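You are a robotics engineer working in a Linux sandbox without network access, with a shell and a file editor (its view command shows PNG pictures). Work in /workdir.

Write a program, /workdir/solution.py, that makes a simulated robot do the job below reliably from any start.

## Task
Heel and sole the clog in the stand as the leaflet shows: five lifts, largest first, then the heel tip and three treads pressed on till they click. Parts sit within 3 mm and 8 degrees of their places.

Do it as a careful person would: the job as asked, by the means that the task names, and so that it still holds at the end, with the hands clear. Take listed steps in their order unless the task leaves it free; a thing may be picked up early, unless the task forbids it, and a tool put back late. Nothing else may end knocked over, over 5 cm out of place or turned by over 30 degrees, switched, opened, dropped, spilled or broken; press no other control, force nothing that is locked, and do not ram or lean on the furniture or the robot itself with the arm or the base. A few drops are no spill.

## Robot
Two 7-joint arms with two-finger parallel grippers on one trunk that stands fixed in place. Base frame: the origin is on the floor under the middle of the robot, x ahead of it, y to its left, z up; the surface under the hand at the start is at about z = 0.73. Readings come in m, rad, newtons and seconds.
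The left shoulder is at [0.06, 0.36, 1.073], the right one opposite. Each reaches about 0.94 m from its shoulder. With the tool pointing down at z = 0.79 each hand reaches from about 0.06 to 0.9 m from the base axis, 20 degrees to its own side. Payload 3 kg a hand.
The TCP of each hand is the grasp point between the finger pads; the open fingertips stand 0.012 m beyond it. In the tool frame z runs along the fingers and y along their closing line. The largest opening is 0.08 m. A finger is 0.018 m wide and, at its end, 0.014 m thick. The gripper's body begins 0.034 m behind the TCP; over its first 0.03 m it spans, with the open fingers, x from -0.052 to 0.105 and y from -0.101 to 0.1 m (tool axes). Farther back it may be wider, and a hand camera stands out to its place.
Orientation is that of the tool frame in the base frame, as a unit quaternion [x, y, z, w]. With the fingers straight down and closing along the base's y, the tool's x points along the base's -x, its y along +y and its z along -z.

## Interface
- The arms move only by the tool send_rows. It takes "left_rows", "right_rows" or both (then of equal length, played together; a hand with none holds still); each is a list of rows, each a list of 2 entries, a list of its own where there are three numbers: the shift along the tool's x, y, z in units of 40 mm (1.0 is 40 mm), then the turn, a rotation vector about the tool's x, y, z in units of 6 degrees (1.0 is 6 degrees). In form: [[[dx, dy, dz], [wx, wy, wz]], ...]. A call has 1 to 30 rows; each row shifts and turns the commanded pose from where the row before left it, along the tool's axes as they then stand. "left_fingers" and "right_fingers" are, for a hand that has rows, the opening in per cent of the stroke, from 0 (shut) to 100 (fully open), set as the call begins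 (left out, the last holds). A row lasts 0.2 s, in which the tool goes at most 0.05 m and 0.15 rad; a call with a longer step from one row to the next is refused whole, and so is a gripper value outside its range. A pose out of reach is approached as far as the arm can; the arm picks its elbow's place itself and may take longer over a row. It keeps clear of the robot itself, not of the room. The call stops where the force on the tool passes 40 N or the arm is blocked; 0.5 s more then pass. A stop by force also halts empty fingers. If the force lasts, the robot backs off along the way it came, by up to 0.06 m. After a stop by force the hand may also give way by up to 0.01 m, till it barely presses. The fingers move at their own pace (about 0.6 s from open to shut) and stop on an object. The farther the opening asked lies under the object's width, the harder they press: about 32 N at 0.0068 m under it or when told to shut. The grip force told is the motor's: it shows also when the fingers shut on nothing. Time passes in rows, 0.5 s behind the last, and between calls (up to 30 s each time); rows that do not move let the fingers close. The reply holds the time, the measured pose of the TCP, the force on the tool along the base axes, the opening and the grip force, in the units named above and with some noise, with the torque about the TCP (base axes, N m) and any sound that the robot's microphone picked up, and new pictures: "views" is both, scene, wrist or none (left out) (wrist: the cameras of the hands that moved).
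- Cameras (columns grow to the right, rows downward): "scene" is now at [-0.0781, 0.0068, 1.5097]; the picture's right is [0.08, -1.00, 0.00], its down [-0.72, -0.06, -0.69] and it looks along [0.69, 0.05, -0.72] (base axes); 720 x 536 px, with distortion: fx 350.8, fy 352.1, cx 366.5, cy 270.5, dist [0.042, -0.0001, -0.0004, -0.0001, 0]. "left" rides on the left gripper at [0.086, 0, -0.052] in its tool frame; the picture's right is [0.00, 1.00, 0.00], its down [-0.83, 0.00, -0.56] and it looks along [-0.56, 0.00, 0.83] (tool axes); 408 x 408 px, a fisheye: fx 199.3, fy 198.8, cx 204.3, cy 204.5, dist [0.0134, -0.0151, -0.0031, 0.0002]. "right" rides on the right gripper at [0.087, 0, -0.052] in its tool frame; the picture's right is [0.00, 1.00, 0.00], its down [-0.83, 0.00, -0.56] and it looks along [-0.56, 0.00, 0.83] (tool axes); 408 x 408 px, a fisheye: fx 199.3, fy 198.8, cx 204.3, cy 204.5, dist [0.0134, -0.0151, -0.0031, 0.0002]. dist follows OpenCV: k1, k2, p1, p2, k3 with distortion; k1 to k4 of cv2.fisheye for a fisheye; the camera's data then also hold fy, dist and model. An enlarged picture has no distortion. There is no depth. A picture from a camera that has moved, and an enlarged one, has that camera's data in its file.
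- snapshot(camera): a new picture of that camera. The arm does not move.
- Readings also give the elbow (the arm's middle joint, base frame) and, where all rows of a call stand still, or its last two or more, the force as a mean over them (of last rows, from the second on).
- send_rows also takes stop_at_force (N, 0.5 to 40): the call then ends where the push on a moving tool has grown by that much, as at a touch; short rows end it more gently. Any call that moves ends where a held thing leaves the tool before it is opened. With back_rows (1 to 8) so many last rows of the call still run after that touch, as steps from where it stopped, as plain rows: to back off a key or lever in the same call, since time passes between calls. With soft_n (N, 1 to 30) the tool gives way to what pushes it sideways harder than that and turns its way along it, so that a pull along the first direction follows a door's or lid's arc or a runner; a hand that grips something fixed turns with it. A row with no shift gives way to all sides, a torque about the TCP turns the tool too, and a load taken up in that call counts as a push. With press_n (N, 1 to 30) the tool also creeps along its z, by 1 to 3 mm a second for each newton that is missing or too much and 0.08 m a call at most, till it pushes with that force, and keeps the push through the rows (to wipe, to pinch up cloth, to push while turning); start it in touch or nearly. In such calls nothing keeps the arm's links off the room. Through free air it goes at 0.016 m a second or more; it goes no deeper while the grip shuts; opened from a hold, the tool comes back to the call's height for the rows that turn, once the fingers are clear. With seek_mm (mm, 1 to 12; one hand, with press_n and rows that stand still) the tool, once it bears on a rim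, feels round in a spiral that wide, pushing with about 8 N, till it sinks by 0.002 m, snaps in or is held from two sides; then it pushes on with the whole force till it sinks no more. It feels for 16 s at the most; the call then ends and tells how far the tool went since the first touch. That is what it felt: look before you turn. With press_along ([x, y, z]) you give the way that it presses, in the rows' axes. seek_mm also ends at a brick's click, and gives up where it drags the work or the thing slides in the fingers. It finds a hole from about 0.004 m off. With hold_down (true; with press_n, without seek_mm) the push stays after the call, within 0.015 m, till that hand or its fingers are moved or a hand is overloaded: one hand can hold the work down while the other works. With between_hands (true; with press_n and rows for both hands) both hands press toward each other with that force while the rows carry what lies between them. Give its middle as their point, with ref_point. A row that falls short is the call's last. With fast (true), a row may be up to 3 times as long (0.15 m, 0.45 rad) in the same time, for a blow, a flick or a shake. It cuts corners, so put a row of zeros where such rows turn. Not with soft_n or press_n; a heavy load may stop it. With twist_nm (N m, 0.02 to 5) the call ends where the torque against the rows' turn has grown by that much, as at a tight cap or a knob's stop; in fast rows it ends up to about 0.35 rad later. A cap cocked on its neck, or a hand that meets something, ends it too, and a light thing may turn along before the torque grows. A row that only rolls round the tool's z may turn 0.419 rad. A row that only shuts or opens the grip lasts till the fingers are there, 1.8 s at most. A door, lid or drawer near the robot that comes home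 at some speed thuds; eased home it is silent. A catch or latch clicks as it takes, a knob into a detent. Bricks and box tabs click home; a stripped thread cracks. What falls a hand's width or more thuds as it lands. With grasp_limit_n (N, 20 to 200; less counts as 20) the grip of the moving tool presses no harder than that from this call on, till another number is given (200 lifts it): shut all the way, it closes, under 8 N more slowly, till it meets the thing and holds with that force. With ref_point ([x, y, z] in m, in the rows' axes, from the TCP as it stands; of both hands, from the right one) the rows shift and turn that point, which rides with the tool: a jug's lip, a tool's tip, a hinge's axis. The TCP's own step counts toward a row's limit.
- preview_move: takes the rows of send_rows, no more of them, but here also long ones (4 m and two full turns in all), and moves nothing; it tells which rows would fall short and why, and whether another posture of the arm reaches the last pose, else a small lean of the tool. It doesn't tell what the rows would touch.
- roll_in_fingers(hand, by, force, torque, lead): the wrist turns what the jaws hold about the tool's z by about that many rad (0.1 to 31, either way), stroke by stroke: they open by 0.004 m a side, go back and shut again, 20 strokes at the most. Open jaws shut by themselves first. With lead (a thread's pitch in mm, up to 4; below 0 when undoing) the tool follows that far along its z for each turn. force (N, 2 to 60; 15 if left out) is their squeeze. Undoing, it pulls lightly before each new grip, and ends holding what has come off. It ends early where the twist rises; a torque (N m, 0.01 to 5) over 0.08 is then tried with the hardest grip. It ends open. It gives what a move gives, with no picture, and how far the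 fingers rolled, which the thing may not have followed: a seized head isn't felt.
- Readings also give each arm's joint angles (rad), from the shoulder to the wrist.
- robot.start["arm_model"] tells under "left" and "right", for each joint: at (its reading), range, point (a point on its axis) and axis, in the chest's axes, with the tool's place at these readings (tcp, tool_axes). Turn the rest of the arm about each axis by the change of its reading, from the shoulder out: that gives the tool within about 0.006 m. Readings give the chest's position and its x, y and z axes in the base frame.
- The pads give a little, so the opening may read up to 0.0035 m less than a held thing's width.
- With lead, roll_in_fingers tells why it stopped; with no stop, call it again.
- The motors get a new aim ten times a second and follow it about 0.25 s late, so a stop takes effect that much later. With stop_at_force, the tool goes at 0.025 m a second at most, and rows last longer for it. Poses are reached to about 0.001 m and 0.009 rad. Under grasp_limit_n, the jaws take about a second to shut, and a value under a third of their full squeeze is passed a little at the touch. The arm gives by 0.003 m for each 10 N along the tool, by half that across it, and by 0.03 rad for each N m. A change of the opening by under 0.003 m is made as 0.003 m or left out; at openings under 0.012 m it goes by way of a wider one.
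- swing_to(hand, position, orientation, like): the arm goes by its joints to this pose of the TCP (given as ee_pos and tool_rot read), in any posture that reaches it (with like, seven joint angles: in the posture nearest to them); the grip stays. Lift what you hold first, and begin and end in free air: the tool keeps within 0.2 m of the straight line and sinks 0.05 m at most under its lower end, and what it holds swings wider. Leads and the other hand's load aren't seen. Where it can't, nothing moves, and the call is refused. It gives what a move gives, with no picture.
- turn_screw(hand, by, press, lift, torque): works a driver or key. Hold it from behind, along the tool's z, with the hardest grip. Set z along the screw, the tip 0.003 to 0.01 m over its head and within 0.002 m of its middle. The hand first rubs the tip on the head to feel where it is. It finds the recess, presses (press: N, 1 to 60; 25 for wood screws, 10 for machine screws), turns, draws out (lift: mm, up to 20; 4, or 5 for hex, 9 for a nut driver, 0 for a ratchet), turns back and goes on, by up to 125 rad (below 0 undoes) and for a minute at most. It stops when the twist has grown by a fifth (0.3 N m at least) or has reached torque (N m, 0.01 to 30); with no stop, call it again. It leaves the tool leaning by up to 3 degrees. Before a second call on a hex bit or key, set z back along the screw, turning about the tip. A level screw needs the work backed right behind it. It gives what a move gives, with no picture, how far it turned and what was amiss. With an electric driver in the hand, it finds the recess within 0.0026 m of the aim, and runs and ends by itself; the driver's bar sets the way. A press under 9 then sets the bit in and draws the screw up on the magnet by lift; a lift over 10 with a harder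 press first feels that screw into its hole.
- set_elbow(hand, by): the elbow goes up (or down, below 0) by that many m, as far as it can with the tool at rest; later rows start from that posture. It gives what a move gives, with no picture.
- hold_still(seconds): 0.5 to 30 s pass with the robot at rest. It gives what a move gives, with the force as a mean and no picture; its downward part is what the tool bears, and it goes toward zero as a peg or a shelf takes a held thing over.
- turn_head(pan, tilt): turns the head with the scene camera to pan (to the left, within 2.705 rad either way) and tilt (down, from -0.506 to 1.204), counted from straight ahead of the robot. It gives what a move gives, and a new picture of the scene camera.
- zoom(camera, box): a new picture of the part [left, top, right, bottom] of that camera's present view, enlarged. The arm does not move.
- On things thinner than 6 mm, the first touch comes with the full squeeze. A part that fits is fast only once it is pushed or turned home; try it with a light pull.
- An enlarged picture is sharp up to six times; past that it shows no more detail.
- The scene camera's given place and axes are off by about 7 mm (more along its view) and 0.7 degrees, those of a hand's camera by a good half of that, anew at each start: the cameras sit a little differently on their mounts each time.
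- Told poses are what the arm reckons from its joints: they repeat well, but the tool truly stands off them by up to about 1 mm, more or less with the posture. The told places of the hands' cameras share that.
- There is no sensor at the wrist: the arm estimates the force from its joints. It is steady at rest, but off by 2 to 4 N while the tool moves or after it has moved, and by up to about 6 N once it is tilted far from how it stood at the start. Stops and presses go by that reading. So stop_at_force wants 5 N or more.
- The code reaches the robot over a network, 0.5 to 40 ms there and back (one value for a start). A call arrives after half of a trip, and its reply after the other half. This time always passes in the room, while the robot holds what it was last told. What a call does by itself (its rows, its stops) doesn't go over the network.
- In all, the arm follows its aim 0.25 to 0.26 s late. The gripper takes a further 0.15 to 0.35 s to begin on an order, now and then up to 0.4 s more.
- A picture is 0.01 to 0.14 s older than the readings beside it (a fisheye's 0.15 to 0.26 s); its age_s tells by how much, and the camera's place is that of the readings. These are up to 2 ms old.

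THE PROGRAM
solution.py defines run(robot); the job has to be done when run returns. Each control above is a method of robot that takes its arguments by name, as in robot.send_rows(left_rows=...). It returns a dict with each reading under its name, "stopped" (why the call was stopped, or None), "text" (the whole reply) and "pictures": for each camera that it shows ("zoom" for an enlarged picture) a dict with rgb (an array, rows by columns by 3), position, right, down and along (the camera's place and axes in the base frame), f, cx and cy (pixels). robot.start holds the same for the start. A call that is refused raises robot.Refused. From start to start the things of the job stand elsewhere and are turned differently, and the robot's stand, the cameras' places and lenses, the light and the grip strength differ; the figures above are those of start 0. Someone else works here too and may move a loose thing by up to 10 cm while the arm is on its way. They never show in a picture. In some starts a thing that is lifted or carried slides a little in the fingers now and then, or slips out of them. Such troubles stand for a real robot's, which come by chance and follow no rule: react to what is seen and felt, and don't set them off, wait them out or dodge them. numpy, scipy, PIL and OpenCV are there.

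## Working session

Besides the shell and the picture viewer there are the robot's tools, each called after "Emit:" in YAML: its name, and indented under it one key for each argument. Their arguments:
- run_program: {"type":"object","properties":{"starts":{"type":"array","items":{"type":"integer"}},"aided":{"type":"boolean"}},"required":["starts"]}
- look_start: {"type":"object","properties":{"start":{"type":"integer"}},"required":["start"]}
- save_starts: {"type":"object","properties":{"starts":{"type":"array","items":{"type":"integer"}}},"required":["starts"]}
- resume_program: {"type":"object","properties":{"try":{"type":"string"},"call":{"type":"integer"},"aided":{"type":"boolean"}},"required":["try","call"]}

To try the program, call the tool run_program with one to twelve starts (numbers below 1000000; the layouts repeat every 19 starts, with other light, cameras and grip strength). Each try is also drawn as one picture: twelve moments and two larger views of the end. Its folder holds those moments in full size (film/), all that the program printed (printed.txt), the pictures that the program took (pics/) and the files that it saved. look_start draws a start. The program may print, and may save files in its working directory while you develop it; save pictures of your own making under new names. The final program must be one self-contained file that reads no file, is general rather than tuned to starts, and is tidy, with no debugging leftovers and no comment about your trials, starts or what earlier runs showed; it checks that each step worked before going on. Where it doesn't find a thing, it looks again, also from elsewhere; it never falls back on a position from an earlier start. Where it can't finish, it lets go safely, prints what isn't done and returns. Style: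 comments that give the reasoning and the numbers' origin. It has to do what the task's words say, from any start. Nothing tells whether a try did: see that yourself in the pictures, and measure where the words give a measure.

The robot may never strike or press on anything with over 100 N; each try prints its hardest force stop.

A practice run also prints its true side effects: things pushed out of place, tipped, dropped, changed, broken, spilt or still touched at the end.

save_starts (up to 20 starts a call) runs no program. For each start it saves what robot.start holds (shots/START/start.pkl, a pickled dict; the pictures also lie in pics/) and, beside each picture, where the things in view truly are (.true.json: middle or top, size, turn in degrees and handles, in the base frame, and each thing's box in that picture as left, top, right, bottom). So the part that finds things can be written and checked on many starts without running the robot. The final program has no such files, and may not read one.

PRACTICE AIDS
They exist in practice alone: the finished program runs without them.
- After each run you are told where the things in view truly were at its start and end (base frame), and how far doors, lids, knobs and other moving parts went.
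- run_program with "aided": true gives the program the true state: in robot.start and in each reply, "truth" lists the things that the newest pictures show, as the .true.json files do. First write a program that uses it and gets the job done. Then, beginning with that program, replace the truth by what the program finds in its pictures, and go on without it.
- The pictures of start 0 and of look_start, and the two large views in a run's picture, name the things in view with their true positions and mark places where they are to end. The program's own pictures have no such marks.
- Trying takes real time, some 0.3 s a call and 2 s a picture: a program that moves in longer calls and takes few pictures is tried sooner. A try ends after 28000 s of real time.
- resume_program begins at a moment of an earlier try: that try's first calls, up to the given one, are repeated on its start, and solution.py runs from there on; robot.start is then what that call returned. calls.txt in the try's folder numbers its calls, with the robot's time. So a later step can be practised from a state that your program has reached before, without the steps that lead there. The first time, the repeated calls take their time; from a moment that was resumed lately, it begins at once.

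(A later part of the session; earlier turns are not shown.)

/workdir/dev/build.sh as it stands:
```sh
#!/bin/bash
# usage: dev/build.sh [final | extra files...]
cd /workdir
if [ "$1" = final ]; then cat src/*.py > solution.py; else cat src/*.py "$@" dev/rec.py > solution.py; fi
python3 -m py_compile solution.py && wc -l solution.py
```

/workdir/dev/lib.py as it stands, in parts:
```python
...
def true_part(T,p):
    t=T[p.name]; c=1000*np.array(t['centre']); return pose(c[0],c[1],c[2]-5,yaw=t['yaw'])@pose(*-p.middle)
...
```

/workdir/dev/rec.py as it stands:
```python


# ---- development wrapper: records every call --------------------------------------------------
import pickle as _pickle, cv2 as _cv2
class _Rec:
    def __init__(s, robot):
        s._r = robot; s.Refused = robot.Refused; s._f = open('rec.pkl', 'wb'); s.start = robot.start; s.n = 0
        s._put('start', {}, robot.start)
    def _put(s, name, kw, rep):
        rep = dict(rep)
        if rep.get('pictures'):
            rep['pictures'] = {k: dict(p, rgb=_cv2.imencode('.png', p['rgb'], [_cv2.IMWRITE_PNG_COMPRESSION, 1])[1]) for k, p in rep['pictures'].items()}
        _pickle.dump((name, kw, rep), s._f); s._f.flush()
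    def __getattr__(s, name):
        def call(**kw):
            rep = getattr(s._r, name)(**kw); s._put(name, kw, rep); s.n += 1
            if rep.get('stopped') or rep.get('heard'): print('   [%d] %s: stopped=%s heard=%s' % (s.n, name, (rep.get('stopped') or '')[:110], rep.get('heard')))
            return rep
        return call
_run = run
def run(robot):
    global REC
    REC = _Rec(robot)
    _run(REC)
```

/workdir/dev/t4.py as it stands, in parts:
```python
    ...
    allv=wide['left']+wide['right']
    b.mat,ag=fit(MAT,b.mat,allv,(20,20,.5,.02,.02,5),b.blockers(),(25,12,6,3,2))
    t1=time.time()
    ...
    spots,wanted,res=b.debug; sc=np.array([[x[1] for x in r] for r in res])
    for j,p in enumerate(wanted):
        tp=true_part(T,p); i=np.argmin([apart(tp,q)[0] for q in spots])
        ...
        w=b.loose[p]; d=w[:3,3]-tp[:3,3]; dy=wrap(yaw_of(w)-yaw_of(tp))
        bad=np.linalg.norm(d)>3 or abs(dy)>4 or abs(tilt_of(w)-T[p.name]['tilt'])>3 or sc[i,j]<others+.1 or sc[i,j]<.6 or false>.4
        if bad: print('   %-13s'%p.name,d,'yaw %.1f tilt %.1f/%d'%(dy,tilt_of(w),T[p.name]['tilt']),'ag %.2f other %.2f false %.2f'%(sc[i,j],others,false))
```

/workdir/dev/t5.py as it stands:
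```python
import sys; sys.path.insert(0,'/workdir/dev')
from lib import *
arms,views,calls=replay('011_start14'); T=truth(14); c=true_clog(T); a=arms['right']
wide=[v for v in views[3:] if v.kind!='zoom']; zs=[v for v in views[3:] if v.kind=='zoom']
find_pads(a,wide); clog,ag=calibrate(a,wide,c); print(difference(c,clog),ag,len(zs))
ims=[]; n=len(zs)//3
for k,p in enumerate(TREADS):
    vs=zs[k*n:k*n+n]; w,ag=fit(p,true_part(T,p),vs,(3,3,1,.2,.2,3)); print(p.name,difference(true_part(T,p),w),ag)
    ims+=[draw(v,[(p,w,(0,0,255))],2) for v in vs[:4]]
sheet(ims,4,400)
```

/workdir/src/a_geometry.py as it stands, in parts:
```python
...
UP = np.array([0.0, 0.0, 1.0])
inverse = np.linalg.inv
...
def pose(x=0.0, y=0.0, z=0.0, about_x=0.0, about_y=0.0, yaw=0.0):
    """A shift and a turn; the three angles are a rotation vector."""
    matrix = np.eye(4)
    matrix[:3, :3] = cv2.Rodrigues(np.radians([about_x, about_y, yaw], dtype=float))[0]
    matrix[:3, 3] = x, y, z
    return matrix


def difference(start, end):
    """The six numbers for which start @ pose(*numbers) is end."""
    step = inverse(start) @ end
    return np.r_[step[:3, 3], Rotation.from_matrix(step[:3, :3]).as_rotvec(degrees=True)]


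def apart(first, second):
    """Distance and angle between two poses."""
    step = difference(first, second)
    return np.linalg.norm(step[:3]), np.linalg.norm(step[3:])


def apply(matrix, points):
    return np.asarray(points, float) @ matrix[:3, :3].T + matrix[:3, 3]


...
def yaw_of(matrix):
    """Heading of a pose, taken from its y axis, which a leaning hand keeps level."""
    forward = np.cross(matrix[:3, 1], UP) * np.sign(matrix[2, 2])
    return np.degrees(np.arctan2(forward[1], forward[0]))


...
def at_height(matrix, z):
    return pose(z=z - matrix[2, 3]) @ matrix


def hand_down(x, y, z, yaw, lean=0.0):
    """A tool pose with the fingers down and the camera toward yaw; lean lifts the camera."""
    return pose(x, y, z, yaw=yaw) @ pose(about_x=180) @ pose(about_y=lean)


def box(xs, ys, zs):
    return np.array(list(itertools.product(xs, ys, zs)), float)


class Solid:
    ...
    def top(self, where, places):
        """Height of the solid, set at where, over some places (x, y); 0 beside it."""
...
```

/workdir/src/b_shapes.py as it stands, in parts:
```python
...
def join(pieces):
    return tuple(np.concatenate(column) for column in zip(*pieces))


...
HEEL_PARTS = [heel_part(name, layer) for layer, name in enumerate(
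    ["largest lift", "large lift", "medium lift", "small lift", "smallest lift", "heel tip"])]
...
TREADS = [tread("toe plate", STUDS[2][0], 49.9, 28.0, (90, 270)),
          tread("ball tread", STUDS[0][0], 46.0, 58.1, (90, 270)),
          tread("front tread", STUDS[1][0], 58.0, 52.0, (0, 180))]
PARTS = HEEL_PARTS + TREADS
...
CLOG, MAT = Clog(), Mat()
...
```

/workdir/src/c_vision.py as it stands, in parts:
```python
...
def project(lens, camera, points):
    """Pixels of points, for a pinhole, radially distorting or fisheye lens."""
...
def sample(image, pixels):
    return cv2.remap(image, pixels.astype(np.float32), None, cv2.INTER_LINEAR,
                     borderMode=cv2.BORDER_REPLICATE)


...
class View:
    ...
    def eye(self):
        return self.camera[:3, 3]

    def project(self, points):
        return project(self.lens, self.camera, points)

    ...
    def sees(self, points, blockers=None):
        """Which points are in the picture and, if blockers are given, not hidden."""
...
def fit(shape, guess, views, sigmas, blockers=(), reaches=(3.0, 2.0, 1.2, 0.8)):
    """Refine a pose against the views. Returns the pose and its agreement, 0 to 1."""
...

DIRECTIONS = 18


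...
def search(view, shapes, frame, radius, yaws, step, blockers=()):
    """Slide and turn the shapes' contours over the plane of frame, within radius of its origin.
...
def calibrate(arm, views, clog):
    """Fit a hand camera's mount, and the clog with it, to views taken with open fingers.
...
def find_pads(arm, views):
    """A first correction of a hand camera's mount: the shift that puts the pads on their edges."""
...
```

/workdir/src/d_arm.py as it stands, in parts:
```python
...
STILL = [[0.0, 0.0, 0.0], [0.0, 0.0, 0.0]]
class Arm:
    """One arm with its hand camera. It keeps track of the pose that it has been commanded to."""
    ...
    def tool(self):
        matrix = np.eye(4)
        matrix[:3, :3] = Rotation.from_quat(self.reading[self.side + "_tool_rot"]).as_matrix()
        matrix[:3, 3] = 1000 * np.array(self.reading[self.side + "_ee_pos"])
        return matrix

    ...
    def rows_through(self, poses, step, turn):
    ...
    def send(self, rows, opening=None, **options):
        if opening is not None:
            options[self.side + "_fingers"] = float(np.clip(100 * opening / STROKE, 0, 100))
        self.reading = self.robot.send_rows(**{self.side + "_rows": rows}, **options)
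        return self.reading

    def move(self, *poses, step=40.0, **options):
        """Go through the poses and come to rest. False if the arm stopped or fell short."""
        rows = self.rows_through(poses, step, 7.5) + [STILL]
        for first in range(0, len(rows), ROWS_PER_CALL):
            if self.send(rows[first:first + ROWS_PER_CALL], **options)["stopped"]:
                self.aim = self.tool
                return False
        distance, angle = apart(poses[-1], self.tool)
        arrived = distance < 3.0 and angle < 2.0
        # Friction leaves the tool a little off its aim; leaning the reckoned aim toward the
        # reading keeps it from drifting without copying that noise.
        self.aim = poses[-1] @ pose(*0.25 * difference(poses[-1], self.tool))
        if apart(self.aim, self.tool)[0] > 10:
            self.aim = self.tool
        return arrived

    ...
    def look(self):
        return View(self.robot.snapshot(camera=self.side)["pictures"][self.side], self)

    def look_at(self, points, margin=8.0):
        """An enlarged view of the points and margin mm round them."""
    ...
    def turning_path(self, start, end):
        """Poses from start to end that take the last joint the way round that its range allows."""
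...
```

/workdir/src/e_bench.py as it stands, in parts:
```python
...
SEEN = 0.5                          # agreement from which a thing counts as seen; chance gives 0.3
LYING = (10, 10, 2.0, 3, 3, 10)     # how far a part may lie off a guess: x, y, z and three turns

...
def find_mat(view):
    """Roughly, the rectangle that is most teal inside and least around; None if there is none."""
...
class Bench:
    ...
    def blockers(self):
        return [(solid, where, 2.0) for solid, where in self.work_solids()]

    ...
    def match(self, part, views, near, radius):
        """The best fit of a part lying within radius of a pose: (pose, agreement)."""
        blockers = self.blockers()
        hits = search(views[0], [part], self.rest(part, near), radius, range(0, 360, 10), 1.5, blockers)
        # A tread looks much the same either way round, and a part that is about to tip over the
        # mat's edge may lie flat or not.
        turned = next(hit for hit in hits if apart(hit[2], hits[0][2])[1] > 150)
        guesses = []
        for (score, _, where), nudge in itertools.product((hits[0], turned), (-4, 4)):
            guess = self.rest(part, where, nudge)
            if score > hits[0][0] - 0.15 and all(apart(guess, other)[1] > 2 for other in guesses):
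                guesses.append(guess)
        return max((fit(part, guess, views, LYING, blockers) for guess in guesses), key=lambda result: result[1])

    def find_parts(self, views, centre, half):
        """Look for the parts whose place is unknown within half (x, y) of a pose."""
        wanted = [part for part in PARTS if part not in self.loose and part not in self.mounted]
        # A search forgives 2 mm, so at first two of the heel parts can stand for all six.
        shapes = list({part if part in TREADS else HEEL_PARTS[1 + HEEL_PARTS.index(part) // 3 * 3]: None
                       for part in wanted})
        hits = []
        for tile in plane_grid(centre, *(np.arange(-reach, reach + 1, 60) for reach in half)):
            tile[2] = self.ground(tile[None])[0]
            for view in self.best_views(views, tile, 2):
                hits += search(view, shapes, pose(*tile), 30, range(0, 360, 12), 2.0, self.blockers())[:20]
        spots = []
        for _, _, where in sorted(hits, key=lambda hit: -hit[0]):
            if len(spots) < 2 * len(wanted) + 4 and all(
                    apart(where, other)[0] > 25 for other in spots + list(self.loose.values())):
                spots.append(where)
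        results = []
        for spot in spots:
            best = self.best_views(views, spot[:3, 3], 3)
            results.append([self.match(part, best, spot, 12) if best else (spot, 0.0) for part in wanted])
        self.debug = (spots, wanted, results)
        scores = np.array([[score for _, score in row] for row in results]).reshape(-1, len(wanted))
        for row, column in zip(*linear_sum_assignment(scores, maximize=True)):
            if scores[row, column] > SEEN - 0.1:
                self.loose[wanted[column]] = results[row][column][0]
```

View /workdir/pics/m.png

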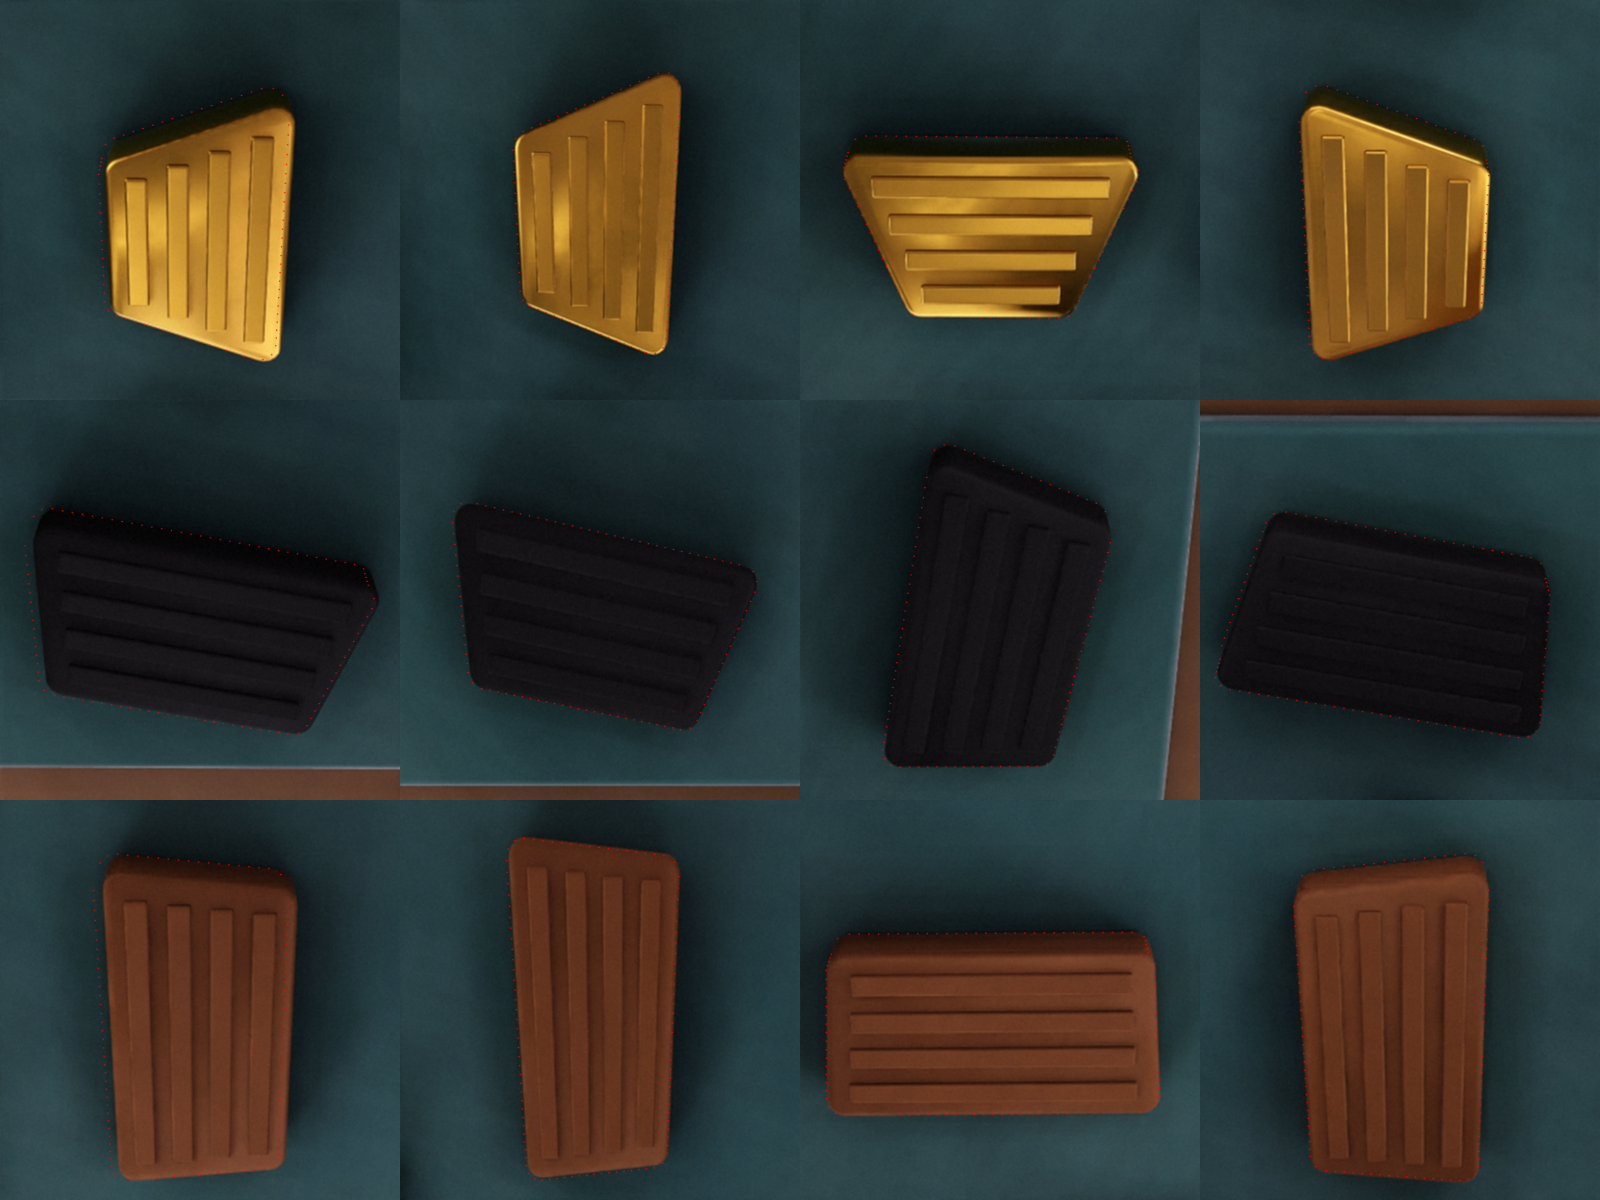

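```bash
cd /workdir && cat >> dev/t5.py <<'EOF'
for k,p in enumerate(TREADS):
    vs=zs[k*n:k*n+n]; w,ag=fit(p,true_part(T,p),vs[1:],(3,3,1,.2,.2,3))
    for v in vs:
        w1,ag=fit(p,w,[v],(3,3,.05,.05,.05,3)); m=calls[v.i-1]
        tt=v.told@inverse(a.told_mount)
        print(p.name,v.i,'cam-reading',tt[:3,3]-v.tool[:3,3],'off',w1[:3,3]-w[:3,3],'yaw %.2f ag %.2f'%(yaw_of(w1)-yaw_of(w),ag),len(m[1]['right_rows']),'age',v.lens['age_s'],'j7',m[2]['right_joint angles'][-1])
EOF
python3 dev/t5.py | tail -18
```

```text
toe plate 14 cam-reading [0.73 1.24 0.05] off [-0.32 -1.06 -0.01] yaw -0.11 ag 0.88 5 age 0.209 j7 -2.85
toe plate 16 cam-reading [0.97 1.18 0.28] off [-0.31 -0.39 -0.01] yaw 0.10 ag 1.00 3 age 0.209 j7 -2.812
toe plate 18 cam-reading [0.72 0.26 0.17] off [-0.02 -0.09 -0.01] yaw 0.08 ag 0.97 16 age 0.234 j7 -1.375
toe plate 20 cam-reading [-0.2  -0.2  -0.07] off [ 0.3   0.22 -0.01] yaw 0.26 ag 0.98 13 age 0.227 j7 0.065
toe plate 22 cam-reading [0.05 0.08 0.31] off [-0.06 -0.   -0.01] yaw -0.02 ag 0.97 3 age 0.227 j7 0.103
toe plate 24 cam-reading [ 0.35 -0.25  0.4 ] off [-0.2   0.65 -0.02] yaw 0.14 ag 0.77 9 age 0.223 j7 -0.667
ball tread 26 cam-reading [0.44 0.99 0.08] off [ 0.25 -1.02 -0.03] yaw -0.21 ag 0.74 19 age 0.213 j7 -2.829
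ball tread 28 cam-reading [0.7  1.09 0.29] off [-0.02 -0.29 -0.02] yaw 0.04 ag 0.86 3 age 0.213 j7 -2.794
ball tread 30 cam-reading [0.64 0.18 0.04] off [-0.1  -0.06 -0.01] yaw 0.22 ag 0.80 13 age 0.206 j7 -1.321
ball tread 32 cam-reading [-0.31 -0.28  0.14] off [-0.05  0.26 -0.02] yaw 0.00 ag 0.94 16 age 0.231 j7 0.192
ball tread 34 cam-reading [-0.48  0.1   0.09] off [ 0.36  0.17 -0.01] yaw -0.18 ag 0.98 3 age 0.231 j7 0.246
ball tread 36 cam-reading [0.42 0.1  0.15] off [-0.02 -0.15 -0.03] yaw -0.25 ag 0.97 7 age 0.228 j7 -0.567
front tread 38 cam-reading [0.37 1.32 0.25] off [-0.43 -1.44 -0.  ] yaw -0.15 ag 1.00 21 age 0.217 j7 -3.004
front tread 40 cam-reading [0.39 1.21 0.62] off [ 0.15 -0.34 -0.03] yaw 0.01 ag 0.99 3 age 0.233 j7 -2.988
front tread 42 cam-reading [0.87 0.23 0.12] off [-0.3   0.06  0.01] yaw 0.13 ag 0.97 16 age 0.224 j7 -1.482
front tread 44 cam-reading [-0.3  -0.21 -0.1 ] off [ 0.38 -0.01  0.01] yaw 0.15 ag 1.00 16 age 0.216 j7 -0.007
front tread 46 cam-reading [ 0.24  0.03 -0.24] off [-0.27  0.61 -0.02] yaw 0.05 ag 1.00 2 age 0.216 j7 0.033
front tread 48 cam-reading [ 0.34 -0.16  0.36] off [-0.   -0.07 -0.  ] yaw -0.12 ag 0.98 8 age 0.213 j7 -0.74
```

```bash
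cd /workdir && cat > dev/e7.py <<'EOF'


def run(robot):
    T={t['name']:t for t in robot.start['truth']}
    arms=[Arm(robot,'left'),Arm(robot,'right')]
    def go(a,t): a.move(*a.turning_path(a.aim,t))
    for a in arms: go(a,hand_down(380,480*a.outward,1000,180))
    a=arms[1]; x,y=1000*np.array(T['unfinished wooden clog']['centre'][:2]); x+=55
    wide=[]
    for dx,dy,z,yaw in((-60,60,1040,180),(-150,130,950,180),(-150,360,950,180),(-10,360,950,0),(-10,110,950,0)):
        go(a,hand_down(x+dx,y-dy,z,yaw)); wide.append(a.look())
    find_pads(a,wide); calibrate(a,wide,pose(x-55,y,736,yaw=-90))
    t=T['front tread']; c=1000*np.array(t['centre']); w=pose(c[0],c[1],736,yaw=t['yaw'])
    def m():
        v=a.look_at(c+box((-30,30),(-30,30),(0,)),2); f,ag=fit(TREADS[2],w,[v],(3,3,.05,.05,.05,3)); return '%s %.2f'%(np.round((f-w)[:2,3],2),yaw_of(f))
    for yaw in (0,180):
        home=hand_down(c[0],c[1],870,yaw)
        for d in (pose(0,100),pose(0,-100),pose(100),pose(-100),pose(z=-100),pose(yaw=60 if yaw else -60),pose(yaw=-60),pose(0,10),pose(0,-10)):
            go(a,home@d); go(a,home); r0=np.round((a.tool-home)[:3,3],1); m0=m()
            a.send([STILL]*3); print(yaw,np.round(difference(np.eye(4),d)),r0,m0,'|',np.round((a.tool-home)[:3,3],1),m())
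    go(a,hand_down(380,-480,1000,180))
EOF
dev/build.sh dev/e7.py
```

```text
911 solution.py
```

Emit:
run_program:
  starts: [14]
  aided: true

```text
start 14: the program ran to its end; ended at 132 s after 107 calls; force stops 0; side effects: none; picture: runs/012_start14/film.png
truly, at the start (base frame, m): largest heel lift middle [0.66, 0.173, 0.741], turned -82.0 degrees; large heel lift middle [0.671, 0.313, 0.741], turned -90.0 degrees; medium heel lift middle [0.557, 0.169, 0.741], turned 45.0 degrees; small heel lift middle [0.679, 0.088, 0.741], turned 19.0 degrees; smallest heel lift middle [0.572, 0.352, 0.739], turned 1.0 degrees; black heel tip middle [0.741, -0.015, 0.741], turned -37.0 degrees; ball tread middle [0.533, -0.221, 0.741], turned -11.0 degrees; front tread middle [0.569, -0.296, 0.741], turned -90.0 degrees; toe plate middle [0.598, -0.214, 0.741], turned 89.0 degrees; finished wooden clog middle [0.702, -0.245, 0.778], turned -90.0 degrees; unfinished wooden clog middle [0.575, -0.02, 0.792], turned -90.0 degrees; iron shoe stand middle [0.575, -0.02, 0.774], turned -90.0 degrees; green shorts middle [0.746, 0.512, 0.763], its own corners (two of the hem, then the upper outer ends) [[0.7, 0.523, 0.731], [0.709, 0.394, 0.731], [0.814, 0.394, 0.736], [0.839, 0.543, 0.732]], the middle of its top edge [0.766, 0.437, 0.731], 18% lying open; clog leaflet middle [0.896, -0.143, 0.863], turned -88.0 degrees; teal work mat middle [0.63, -0.02, 0.733], turned -90.0 degrees
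truly, at the end (base frame, m): largest heel lift middle [0.66, 0.173, 0.741], turned -82.0 degrees; large heel lift middle [0.671, 0.313, 0.741], turned -90.0 degrees; medium heel lift middle [0.557, 0.169, 0.741], turned 45.0 degrees; small heel lift middle [0.679, 0.088, 0.741], turned 19.0 degrees; smallest heel lift middle [0.572, 0.352, 0.739], turned 1.0 degrees; black heel tip middle [0.741, -0.015, 0.741], turned -37.0 degrees; ball tread middle [0.533, -0.221, 0.741], turned -11.0 degrees; front tread middle [0.569, -0.296, 0.741], turned -90.0 degrees; toe plate middle [0.598, -0.214, 0.741], turned 89.0 degrees; green shorts middle [0.746, 0.512, 0.763], its own corners (two of the hem, then the upper outer ends) [[0.7, 0.523, 0.731], [0.709, 0.394, 0.731], [0.814, 0.394, 0.736], [0.839, 0.543, 0.732]], the middle of its top edge [0.766, 0.437, 0.731], 18% lying open
0 [  0. 100.   0.   0.   0.   0.] [ 0.3 -0.2  0.3] [-0.61  0.44] -89.28 | [ 0.3 -0.6  0.2] [-0.47 -0.17] -89.35
0 [   0. -100.    0.    0.    0.    0.] [ 0.3 -0.5  0. ] [-0.18 -0.94] -89.46 | [ 0.4 -0.5  0. ] [-0.18 -0.33] -89.35
0 [100.   0.   0.   0.   0.   0.] [-0.2 -0.7 -0.1] [-1.28 -0.32] -89.32 | [ 0.1 -0.8 -0.2] [-0.43 -0.34] -89.35
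0 [-100.    0.    0.    0.    0.    0.] [ 0.6 -0.5  0.3] [-0.32 -0.24] -89.34 | [ 0.3 -0.6  0.3] [-0.54 -0.29] -89.35
0 [   0.    0. -100.    0.    0.    0.] [0.8 0.3 0.1] [-0.18 -0.27] -89.31 | [0.7 0.4 0.2] [-0.31 -0.18] -89.32
0 [  0.   0.   0.   0.   0. -60.] [ 0.7  0.1 -0.1] [-0.29 -0.2 ] -89.47 | [ 0.7  0.  -0.2] [-0.22 -0.21] -89.35
0 [  0.   0.   0.   0.   0. -60.] [ 0.6 -0.2 -0.3] [-0.43 -0.14] -89.46 | [ 0.6 -0.1 -0.3] [-0.39 -0.27] -89.33
0 [ 0. 10.  0.  0.  0.  0.] [-0.3  0.   0.1] [-0.53 -0.13] -89.33 | [-0.2  0.   0.1] [-0.42 -0.27] -89.32
0 [  0. -10.   0.   0.   0.   0.] [0.1 0.3 0. ] [-0.17 -0.74] -89.39 | [ 0.1  0.2 -0.1] [-0.31 -0.29] -89.33
180 [  0. 100.   0.   0.   0.   0.] [-0.1 -0.1  0.1] [ 0.31 -0.26] -89.39 | [-0.1  0.1  0.1] [0.4  0.39] -89.31
180 [   0. -100.    0.    0.    0.    0.] [ 0.   0.7 -0.7] [0.32 1.09] -89.23 | [ 0.   0.2 -0.6] [0.23 0.41] -89.31
180 [100.   0.   0.   0.   0.   0.] [0.6 0.  0.2] [ 1.48 -0.08] -89.30 | [ 0.3 -0.1  0.3] [0.43 0.08] -89.32
180 [-100.    0.    0.    0.    0.    0.] [ 0.2 -0.2 -0.3] [ 0.24 -0.09] -89.32 | [ 0.  -0.2 -0.2] [0.4 0.3] -89.30
180 [   0.    0. -100.    0.    0.    0.] [ 0.3  0.3 -0.1] [0.58 0.41] -89.26 | [0.3 0.3 0. ] [0.34 0.24] -89.32
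180 [ 0.  0.  0.  0.  0. 60.] [ 0.2 -0.1  0.3] [ 0.11 -0.01] -89.49 | [0.3 0.1 0.3] [0.38 0.24] -89.33
180 [  0.   0.   0.   0.   0. -60.] [ 0.4 -0.2  0.2] [0.25 0.15] -89.20 | [ 0.4 -0.2  0.2] [0.38 0.17] -89.35
180 [ 0. 10.  0.  0.  0.  0.] [0.5 0.2 0.1] [0.38 0.1 ] -89.35 | [0.4 0.2 0.1] [0.3  0.19] -89.33
180 [  0. -10.   0.   0.   0.   0.] [-0.2  0.5  0. ] [0.19 0.73] -89.31 | [-0.2  0.4  0. ] [0.27 0.46] -89.34
```

```bash
cd /workdir && python3 - <<'EOF'
s=open('src/d_arm.py').read()
s=s.replace("rows = self.rows_through(poses, step, 7.5) + [STILL]\n","# Pictures are up to 0.26 s old, and the tool creeps for about a second after its last row.\n        rows = self.rows_through(poses, step, 7.5) + [STILL] * 4\n")
open('src/d_arm.py','w').write(s)
s=open('src/c_vision.py').read()
s=s.replace('''DIRECTIONS = 18
''','''def contrast(part, where, views, blockers):
    """The share of a part's border whose colour outside differs from that of the part's top."""
    differs = []
    for view in views:
        facing = np.sum((apply(inverse(where), view.eye) - part.rim) * part.outward, axis=1) > 0
        inside = apply(where, part.rim - 2.5 * part.outward + part.height * UP)
        outside = apply(where, part.rim + 2.5 * part.outward + part.height * np.outer(~facing, UP))
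        seen = view.sees(inside, blockers) & view.sees(outside, blockers)
        if seen.sum() >= 15:
            # Lightness counts half, as shadows change it.
            inner, outer = (sample(view.lab, view.project(points[seen])[None])[0] * [0.5, 1, 1]
                            for points in (inside, outside))
            spread, step = (np.linalg.norm(colours - np.median(inner, axis=0), axis=1) for colours in (inner, outer))
            differs.append(np.clip(step / (np.percentile(spread, 75) + 1.0) - 1, 0, 1))
    return float(np.mean(np.concatenate(differs))) if differs else 0.0


DIRECTIONS = 18
''')
open('src/c_vision.py','w').write(s)
s=open('src/e_bench.py').read()
s=s.replace("LYING = (10, 10, 2.0, 3, 3, 10) ","LYING = (10, 10, 1.0, 1, 1, 10) ")
s=s.replace('''        return max((fit(part, guess, views, LYING, blockers) for guess in guesses), key=lambda result: result[1])
''','''        results = [fit(part, guess, views, LYING, blockers) for guess in guesses]
        return max(((where, score * contrast(part, where, views, blockers)) for where, score in results),
                   key=lambda result: result[1])
''')
s=s.replace('''        # A search forgives 2 mm, so at first two of the heel parts can stand for all six.
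        shapes = list({part if part in TREADS else HEEL_PARTS[1 + HEEL_PARTS.index(part) // 3 * 3]: None
                       for part in wanted})
        hits = []
''','''        blockers, hits = self.blockers(), []
''')
s=s.replace('''                hits += search(view, shapes, pose(*tile), 30, range(0, 360, 12), 2.0, self.blockers())[:20]
''','''                hits += [(score * contrast(part, where, [view], blockers), part, where) for score, part, where
                         in search(view, wanted, pose(*tile), 30, range(0, 360, 15), 2.0, blockers)[:12]
                         if score > 0.42]
''')
s=s.replace('''        for _, _, where in sorted(hits, key=lambda hit: -hit[0]):
            if len(spots) < 2 * len(wanted) + 4 and all(
                    apart(where, other)[0] > 25 for other in spots + list(self.loose.values())):
                spots.append(where)
''','''        self.sc=[]
        for sc, _, where in sorted(hits, key=lambda hit: -hit[0]):
            if len(spots) < len(wanted) + 6 and all(
                    apart(where, other)[0] > 25 for other in spots + list(self.loose.values())):
                spots.append(where); self.sc.append(sc)
''')
open('src/e_bench.py','w').write(s)
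s=open('dev/t4.py').read()
s=s.replace("b.mat,ag=fit(MAT,b.mat,allv,(20,20,.5,.02,.02,5),b.blockers(),(25,12,6,3,2))","b.mat,ag=fit(MAT,at_height(find_mat(wide['left'][0]),b.clog[2,3]),allv,(20,20,.05,.02,.02,5),b.blockers(),(25,12,6,3,2))")
s=s.replace("    for j,p in enumerate(wanted):","    print('   ',' '.join('%.2f%s'%(x,'*' if any(apart(q,true_part(T,p))[0]<20 for p in PARTS) else '') for x,q in zip(b.sc,spots)))\n    for j,p in enumerate(wanted):")
s=s.replace("sc[i,j]<.6 or false>.4","sc[i,j]<.5 or false>.35")
open('dev/t4.py','w').write(s)
EOF
export OMP_NUM_THREADS=1; python3 dev/t4.py 0 1 2 3 7 > /tmp/a & python3 dev/t4.py 8 10 11 14 17 > /tmp/b; wait; cat /tmp/a /tmp/b
```

```text
0 mat [-0.88  0.02 -0.38 -0.05] 0.68 t 2 35
    0.82* 0.79* 0.79* 0.75* 0.71* 0.70* 0.70* 0.69* 0.51 0.47* 0.42 0.38 0.37 0.36 0.36
   front tread   [-1.1  -0.05 -1.89] yaw -179.6 tilt 1.1/0 ag 0.52 other 0.51 false 0.24
1 mat [ 0.93 -0.2   0.2   0.06] 0.71 t 2 38
    0.84* 0.82* 0.80* 0.78* 0.73* 0.66* 0.63* 0.60* 0.50 0.50 0.48 0.43* 0.42 0.41 0.40
   largest lift  [ 1.26 -0.31  1.33] yaw -0.2 tilt 1.2/0 ag 0.70 other 0.71 false 0.12
   large lift    [ 0.67 -0.84  0.81] yaw 0.3 tilt 1.8/0 ag 0.82 other 0.73 false 0.08
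   toe plate     [1.22 1.04 0.52] yaw 0.9 tilt 1.4/0 ag 0.61 other 0.09 false 0.43
   ball tread    [ 1.66  0.75 -1.35] yaw 0.2 tilt 0.8/0 ag 0.94 other 0.63 false 0.35
   front tread   [ 1.39  1.68 -0.42] yaw 0.9 tilt 12.0/10 ag 0.62 other 0.65 false 0.27
2 mat [-0.04  0.19  0.17 -0.06] 0.67 t 2 38
    0.82* 0.80* 0.78* 0.77* 0.71* 0.60* 0.59* 0.57* 0.56* 0.51 0.44 0.44 0.39 0.39 0.39
   toe plate     [ 0.17 -0.05 -0.01] yaw -0.4 tilt 3.8/0 ag 0.50 other 0.12 false 0.43
   front tread   [-0.22 -0.22 -1.73] yaw -0.5 tilt 0.7/0 ag 0.57 other 0.49 false 0.28
3 mat [-0.84 -1.13 -0.55  0.08] 0.67 t 2 38
    0.82* 0.82* 0.80* 0.79* 0.74* 0.68* 0.68* 0.55 0.51* 0.50 0.46 0.45* 0.41 0.39 0.39
   large lift    [-1.06 -1.62  0.24] yaw 0.1 tilt 3.3/0 ag 0.81 other 0.73 false 0.11
   medium lift   [-0.85 -1.4   0.74] yaw -0.6 tilt 2.3/0 ag 0.77 other 0.69 false 0.15
   ball tread    [ 0.39 -0.61 -0.49] yaw 0.0 tilt 0.0/0 ag 1.00 other 0.96 false 0.22
   front tread   [-0.79 -1.79 -1.73] yaw -179.8 tilt 0.5/0 ag 0.51 other 0.48 false 0.21
7 mat [-0.26 -0.75  0.08 -0.06] 0.67 t 2 37
    0.82* 0.81* 0.80* 0.73* 0.73* 0.72* 0.67* 0.62* 0.58 0.56* 0.52 0.41 0.40 0.38 0.37
   small lift    [-0.23 -2.62  2.95] yaw -0.1 tilt 1.9/0 ag 0.86 other 0.66 false 0.18
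   heel tip      [-0.8  -0.55  3.47] yaw -0.8 tilt 1.5/0 ag 0.76 other 0.31 false 0.17
   toe plate     [-0.78  1.24  1.82] yaw -0.5 tilt 4.4/0 ag 0.69 other 0.10 false 0.29
   front tread   [-0.34 -0.35 -1.25] yaw 0.1 tilt 9.4/8 ag 0.57 other 0.55 false 0.28
8 mat [-0.34  0.52 -0.59  0.09] 0.75 t 2 35
    0.85* 0.81* 0.79* 0.76* 0.73* 0.71* 0.55* 0.47* 0.47* 0.42 0.40 0.38 0.36 0.35 0.35
   largest lift  [ 0.03  0.9  -0.69] yaw -0.3 tilt 2.1/0 ag 0.73 other 0.70 false 0.08
   front tread   [-0.73  0.08 -1.76] yaw -0.4 tilt 1.7/0 ag 0.49 other 0.49 false 0.23
10 mat [-0.06 -0.74 -0.46  0.03] 0.72 t 2 36
    0.82* 0.79* 0.78* 0.69* 0.67* 0.62* 0.62* 0.51 0.49 0.48* 0.45 0.44 0.44 0.43 0.40
   MISSING toe plate 0.42 (np.float64(98.60918702086778), np.float64(14.000000000000004))
   ball tread    [ 0.79 -0.43 -0.29] yaw -0.8 tilt 0.9/0 ag 0.65 other 0.57 false 0.35
11 mat [-0.32 -0.57 -0.3   0.  ] 0.71 t 2 37
    0.84* 0.81* 0.80* 0.76* 0.68* 0.64* 0.64* 0.63* 0.50* 0.48 0.36 0.34 0.34 0.34 0.33
   medium lift   [-0.94 -0.55  0.51] yaw -0.3 tilt 1.3/0 ag 0.80 other 0.74 false 0.19
   ball tread    [ 0.78  4.77 -0.94] yaw 9.6 tilt 8.8/12 ag 0.44 other 0.40 false 0.23
14 mat [-0.37 -0.35  0.29  0.04] 0.58 t 2 38
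    0.84* 0.83* 0.81* 0.78* 0.76* 0.67* 0.58* 0.54 0.43* 0.42* 0.37 0.36 0.35 0.35 0.34
   large lift    [ 0.39  0.32 -0.27] yaw -1.2 tilt 2.8/0 ag 0.61 other 0.61 false 0.12
   toe plate     [-1.75  0.12 -0.38] yaw 0.4 tilt 3.7/0 ag 0.63 other 0.08 false 0.31
   ball tread    [-0.13  0.02 -2.1 ] yaw 0.2 tilt 0.5/0 ag 0.90 other 0.69 false 0.41
   front tread   [-0.06 -0.42 -1.94] yaw 0.9 tilt 2.3/0 ag 0.75 other 0.73 false 0.40
17 mat [-0.37  0.39 -0.25 -0.09] 0.60 t 2 36
    0.85* 0.81* 0.79* 0.78* 0.72* 0.69* 0.69* 0.54* 0.54 0.46* 0.44 0.42 0.38 0.37 0.37
   largest lift  [ 1.    0.23 -1.08] yaw 0.4 tilt 0.4/0 ag 0.43 other 0.35 false 0.14
   smallest lift [-0.42  1.47 -1.66] yaw 1.3 tilt 0.4/0 ag 0.70 other 0.62 false 0.22
   heel tip      [-0.58  0.13 -0.46] yaw 0.1 tilt 0.7/0 ag 0.50 other 0.31 false 0.22
   toe plate     [-1.13  0.31 -0.61] yaw 1.2 tilt 1.6/0 ag 0.68 other 0.11 false 0.36
```

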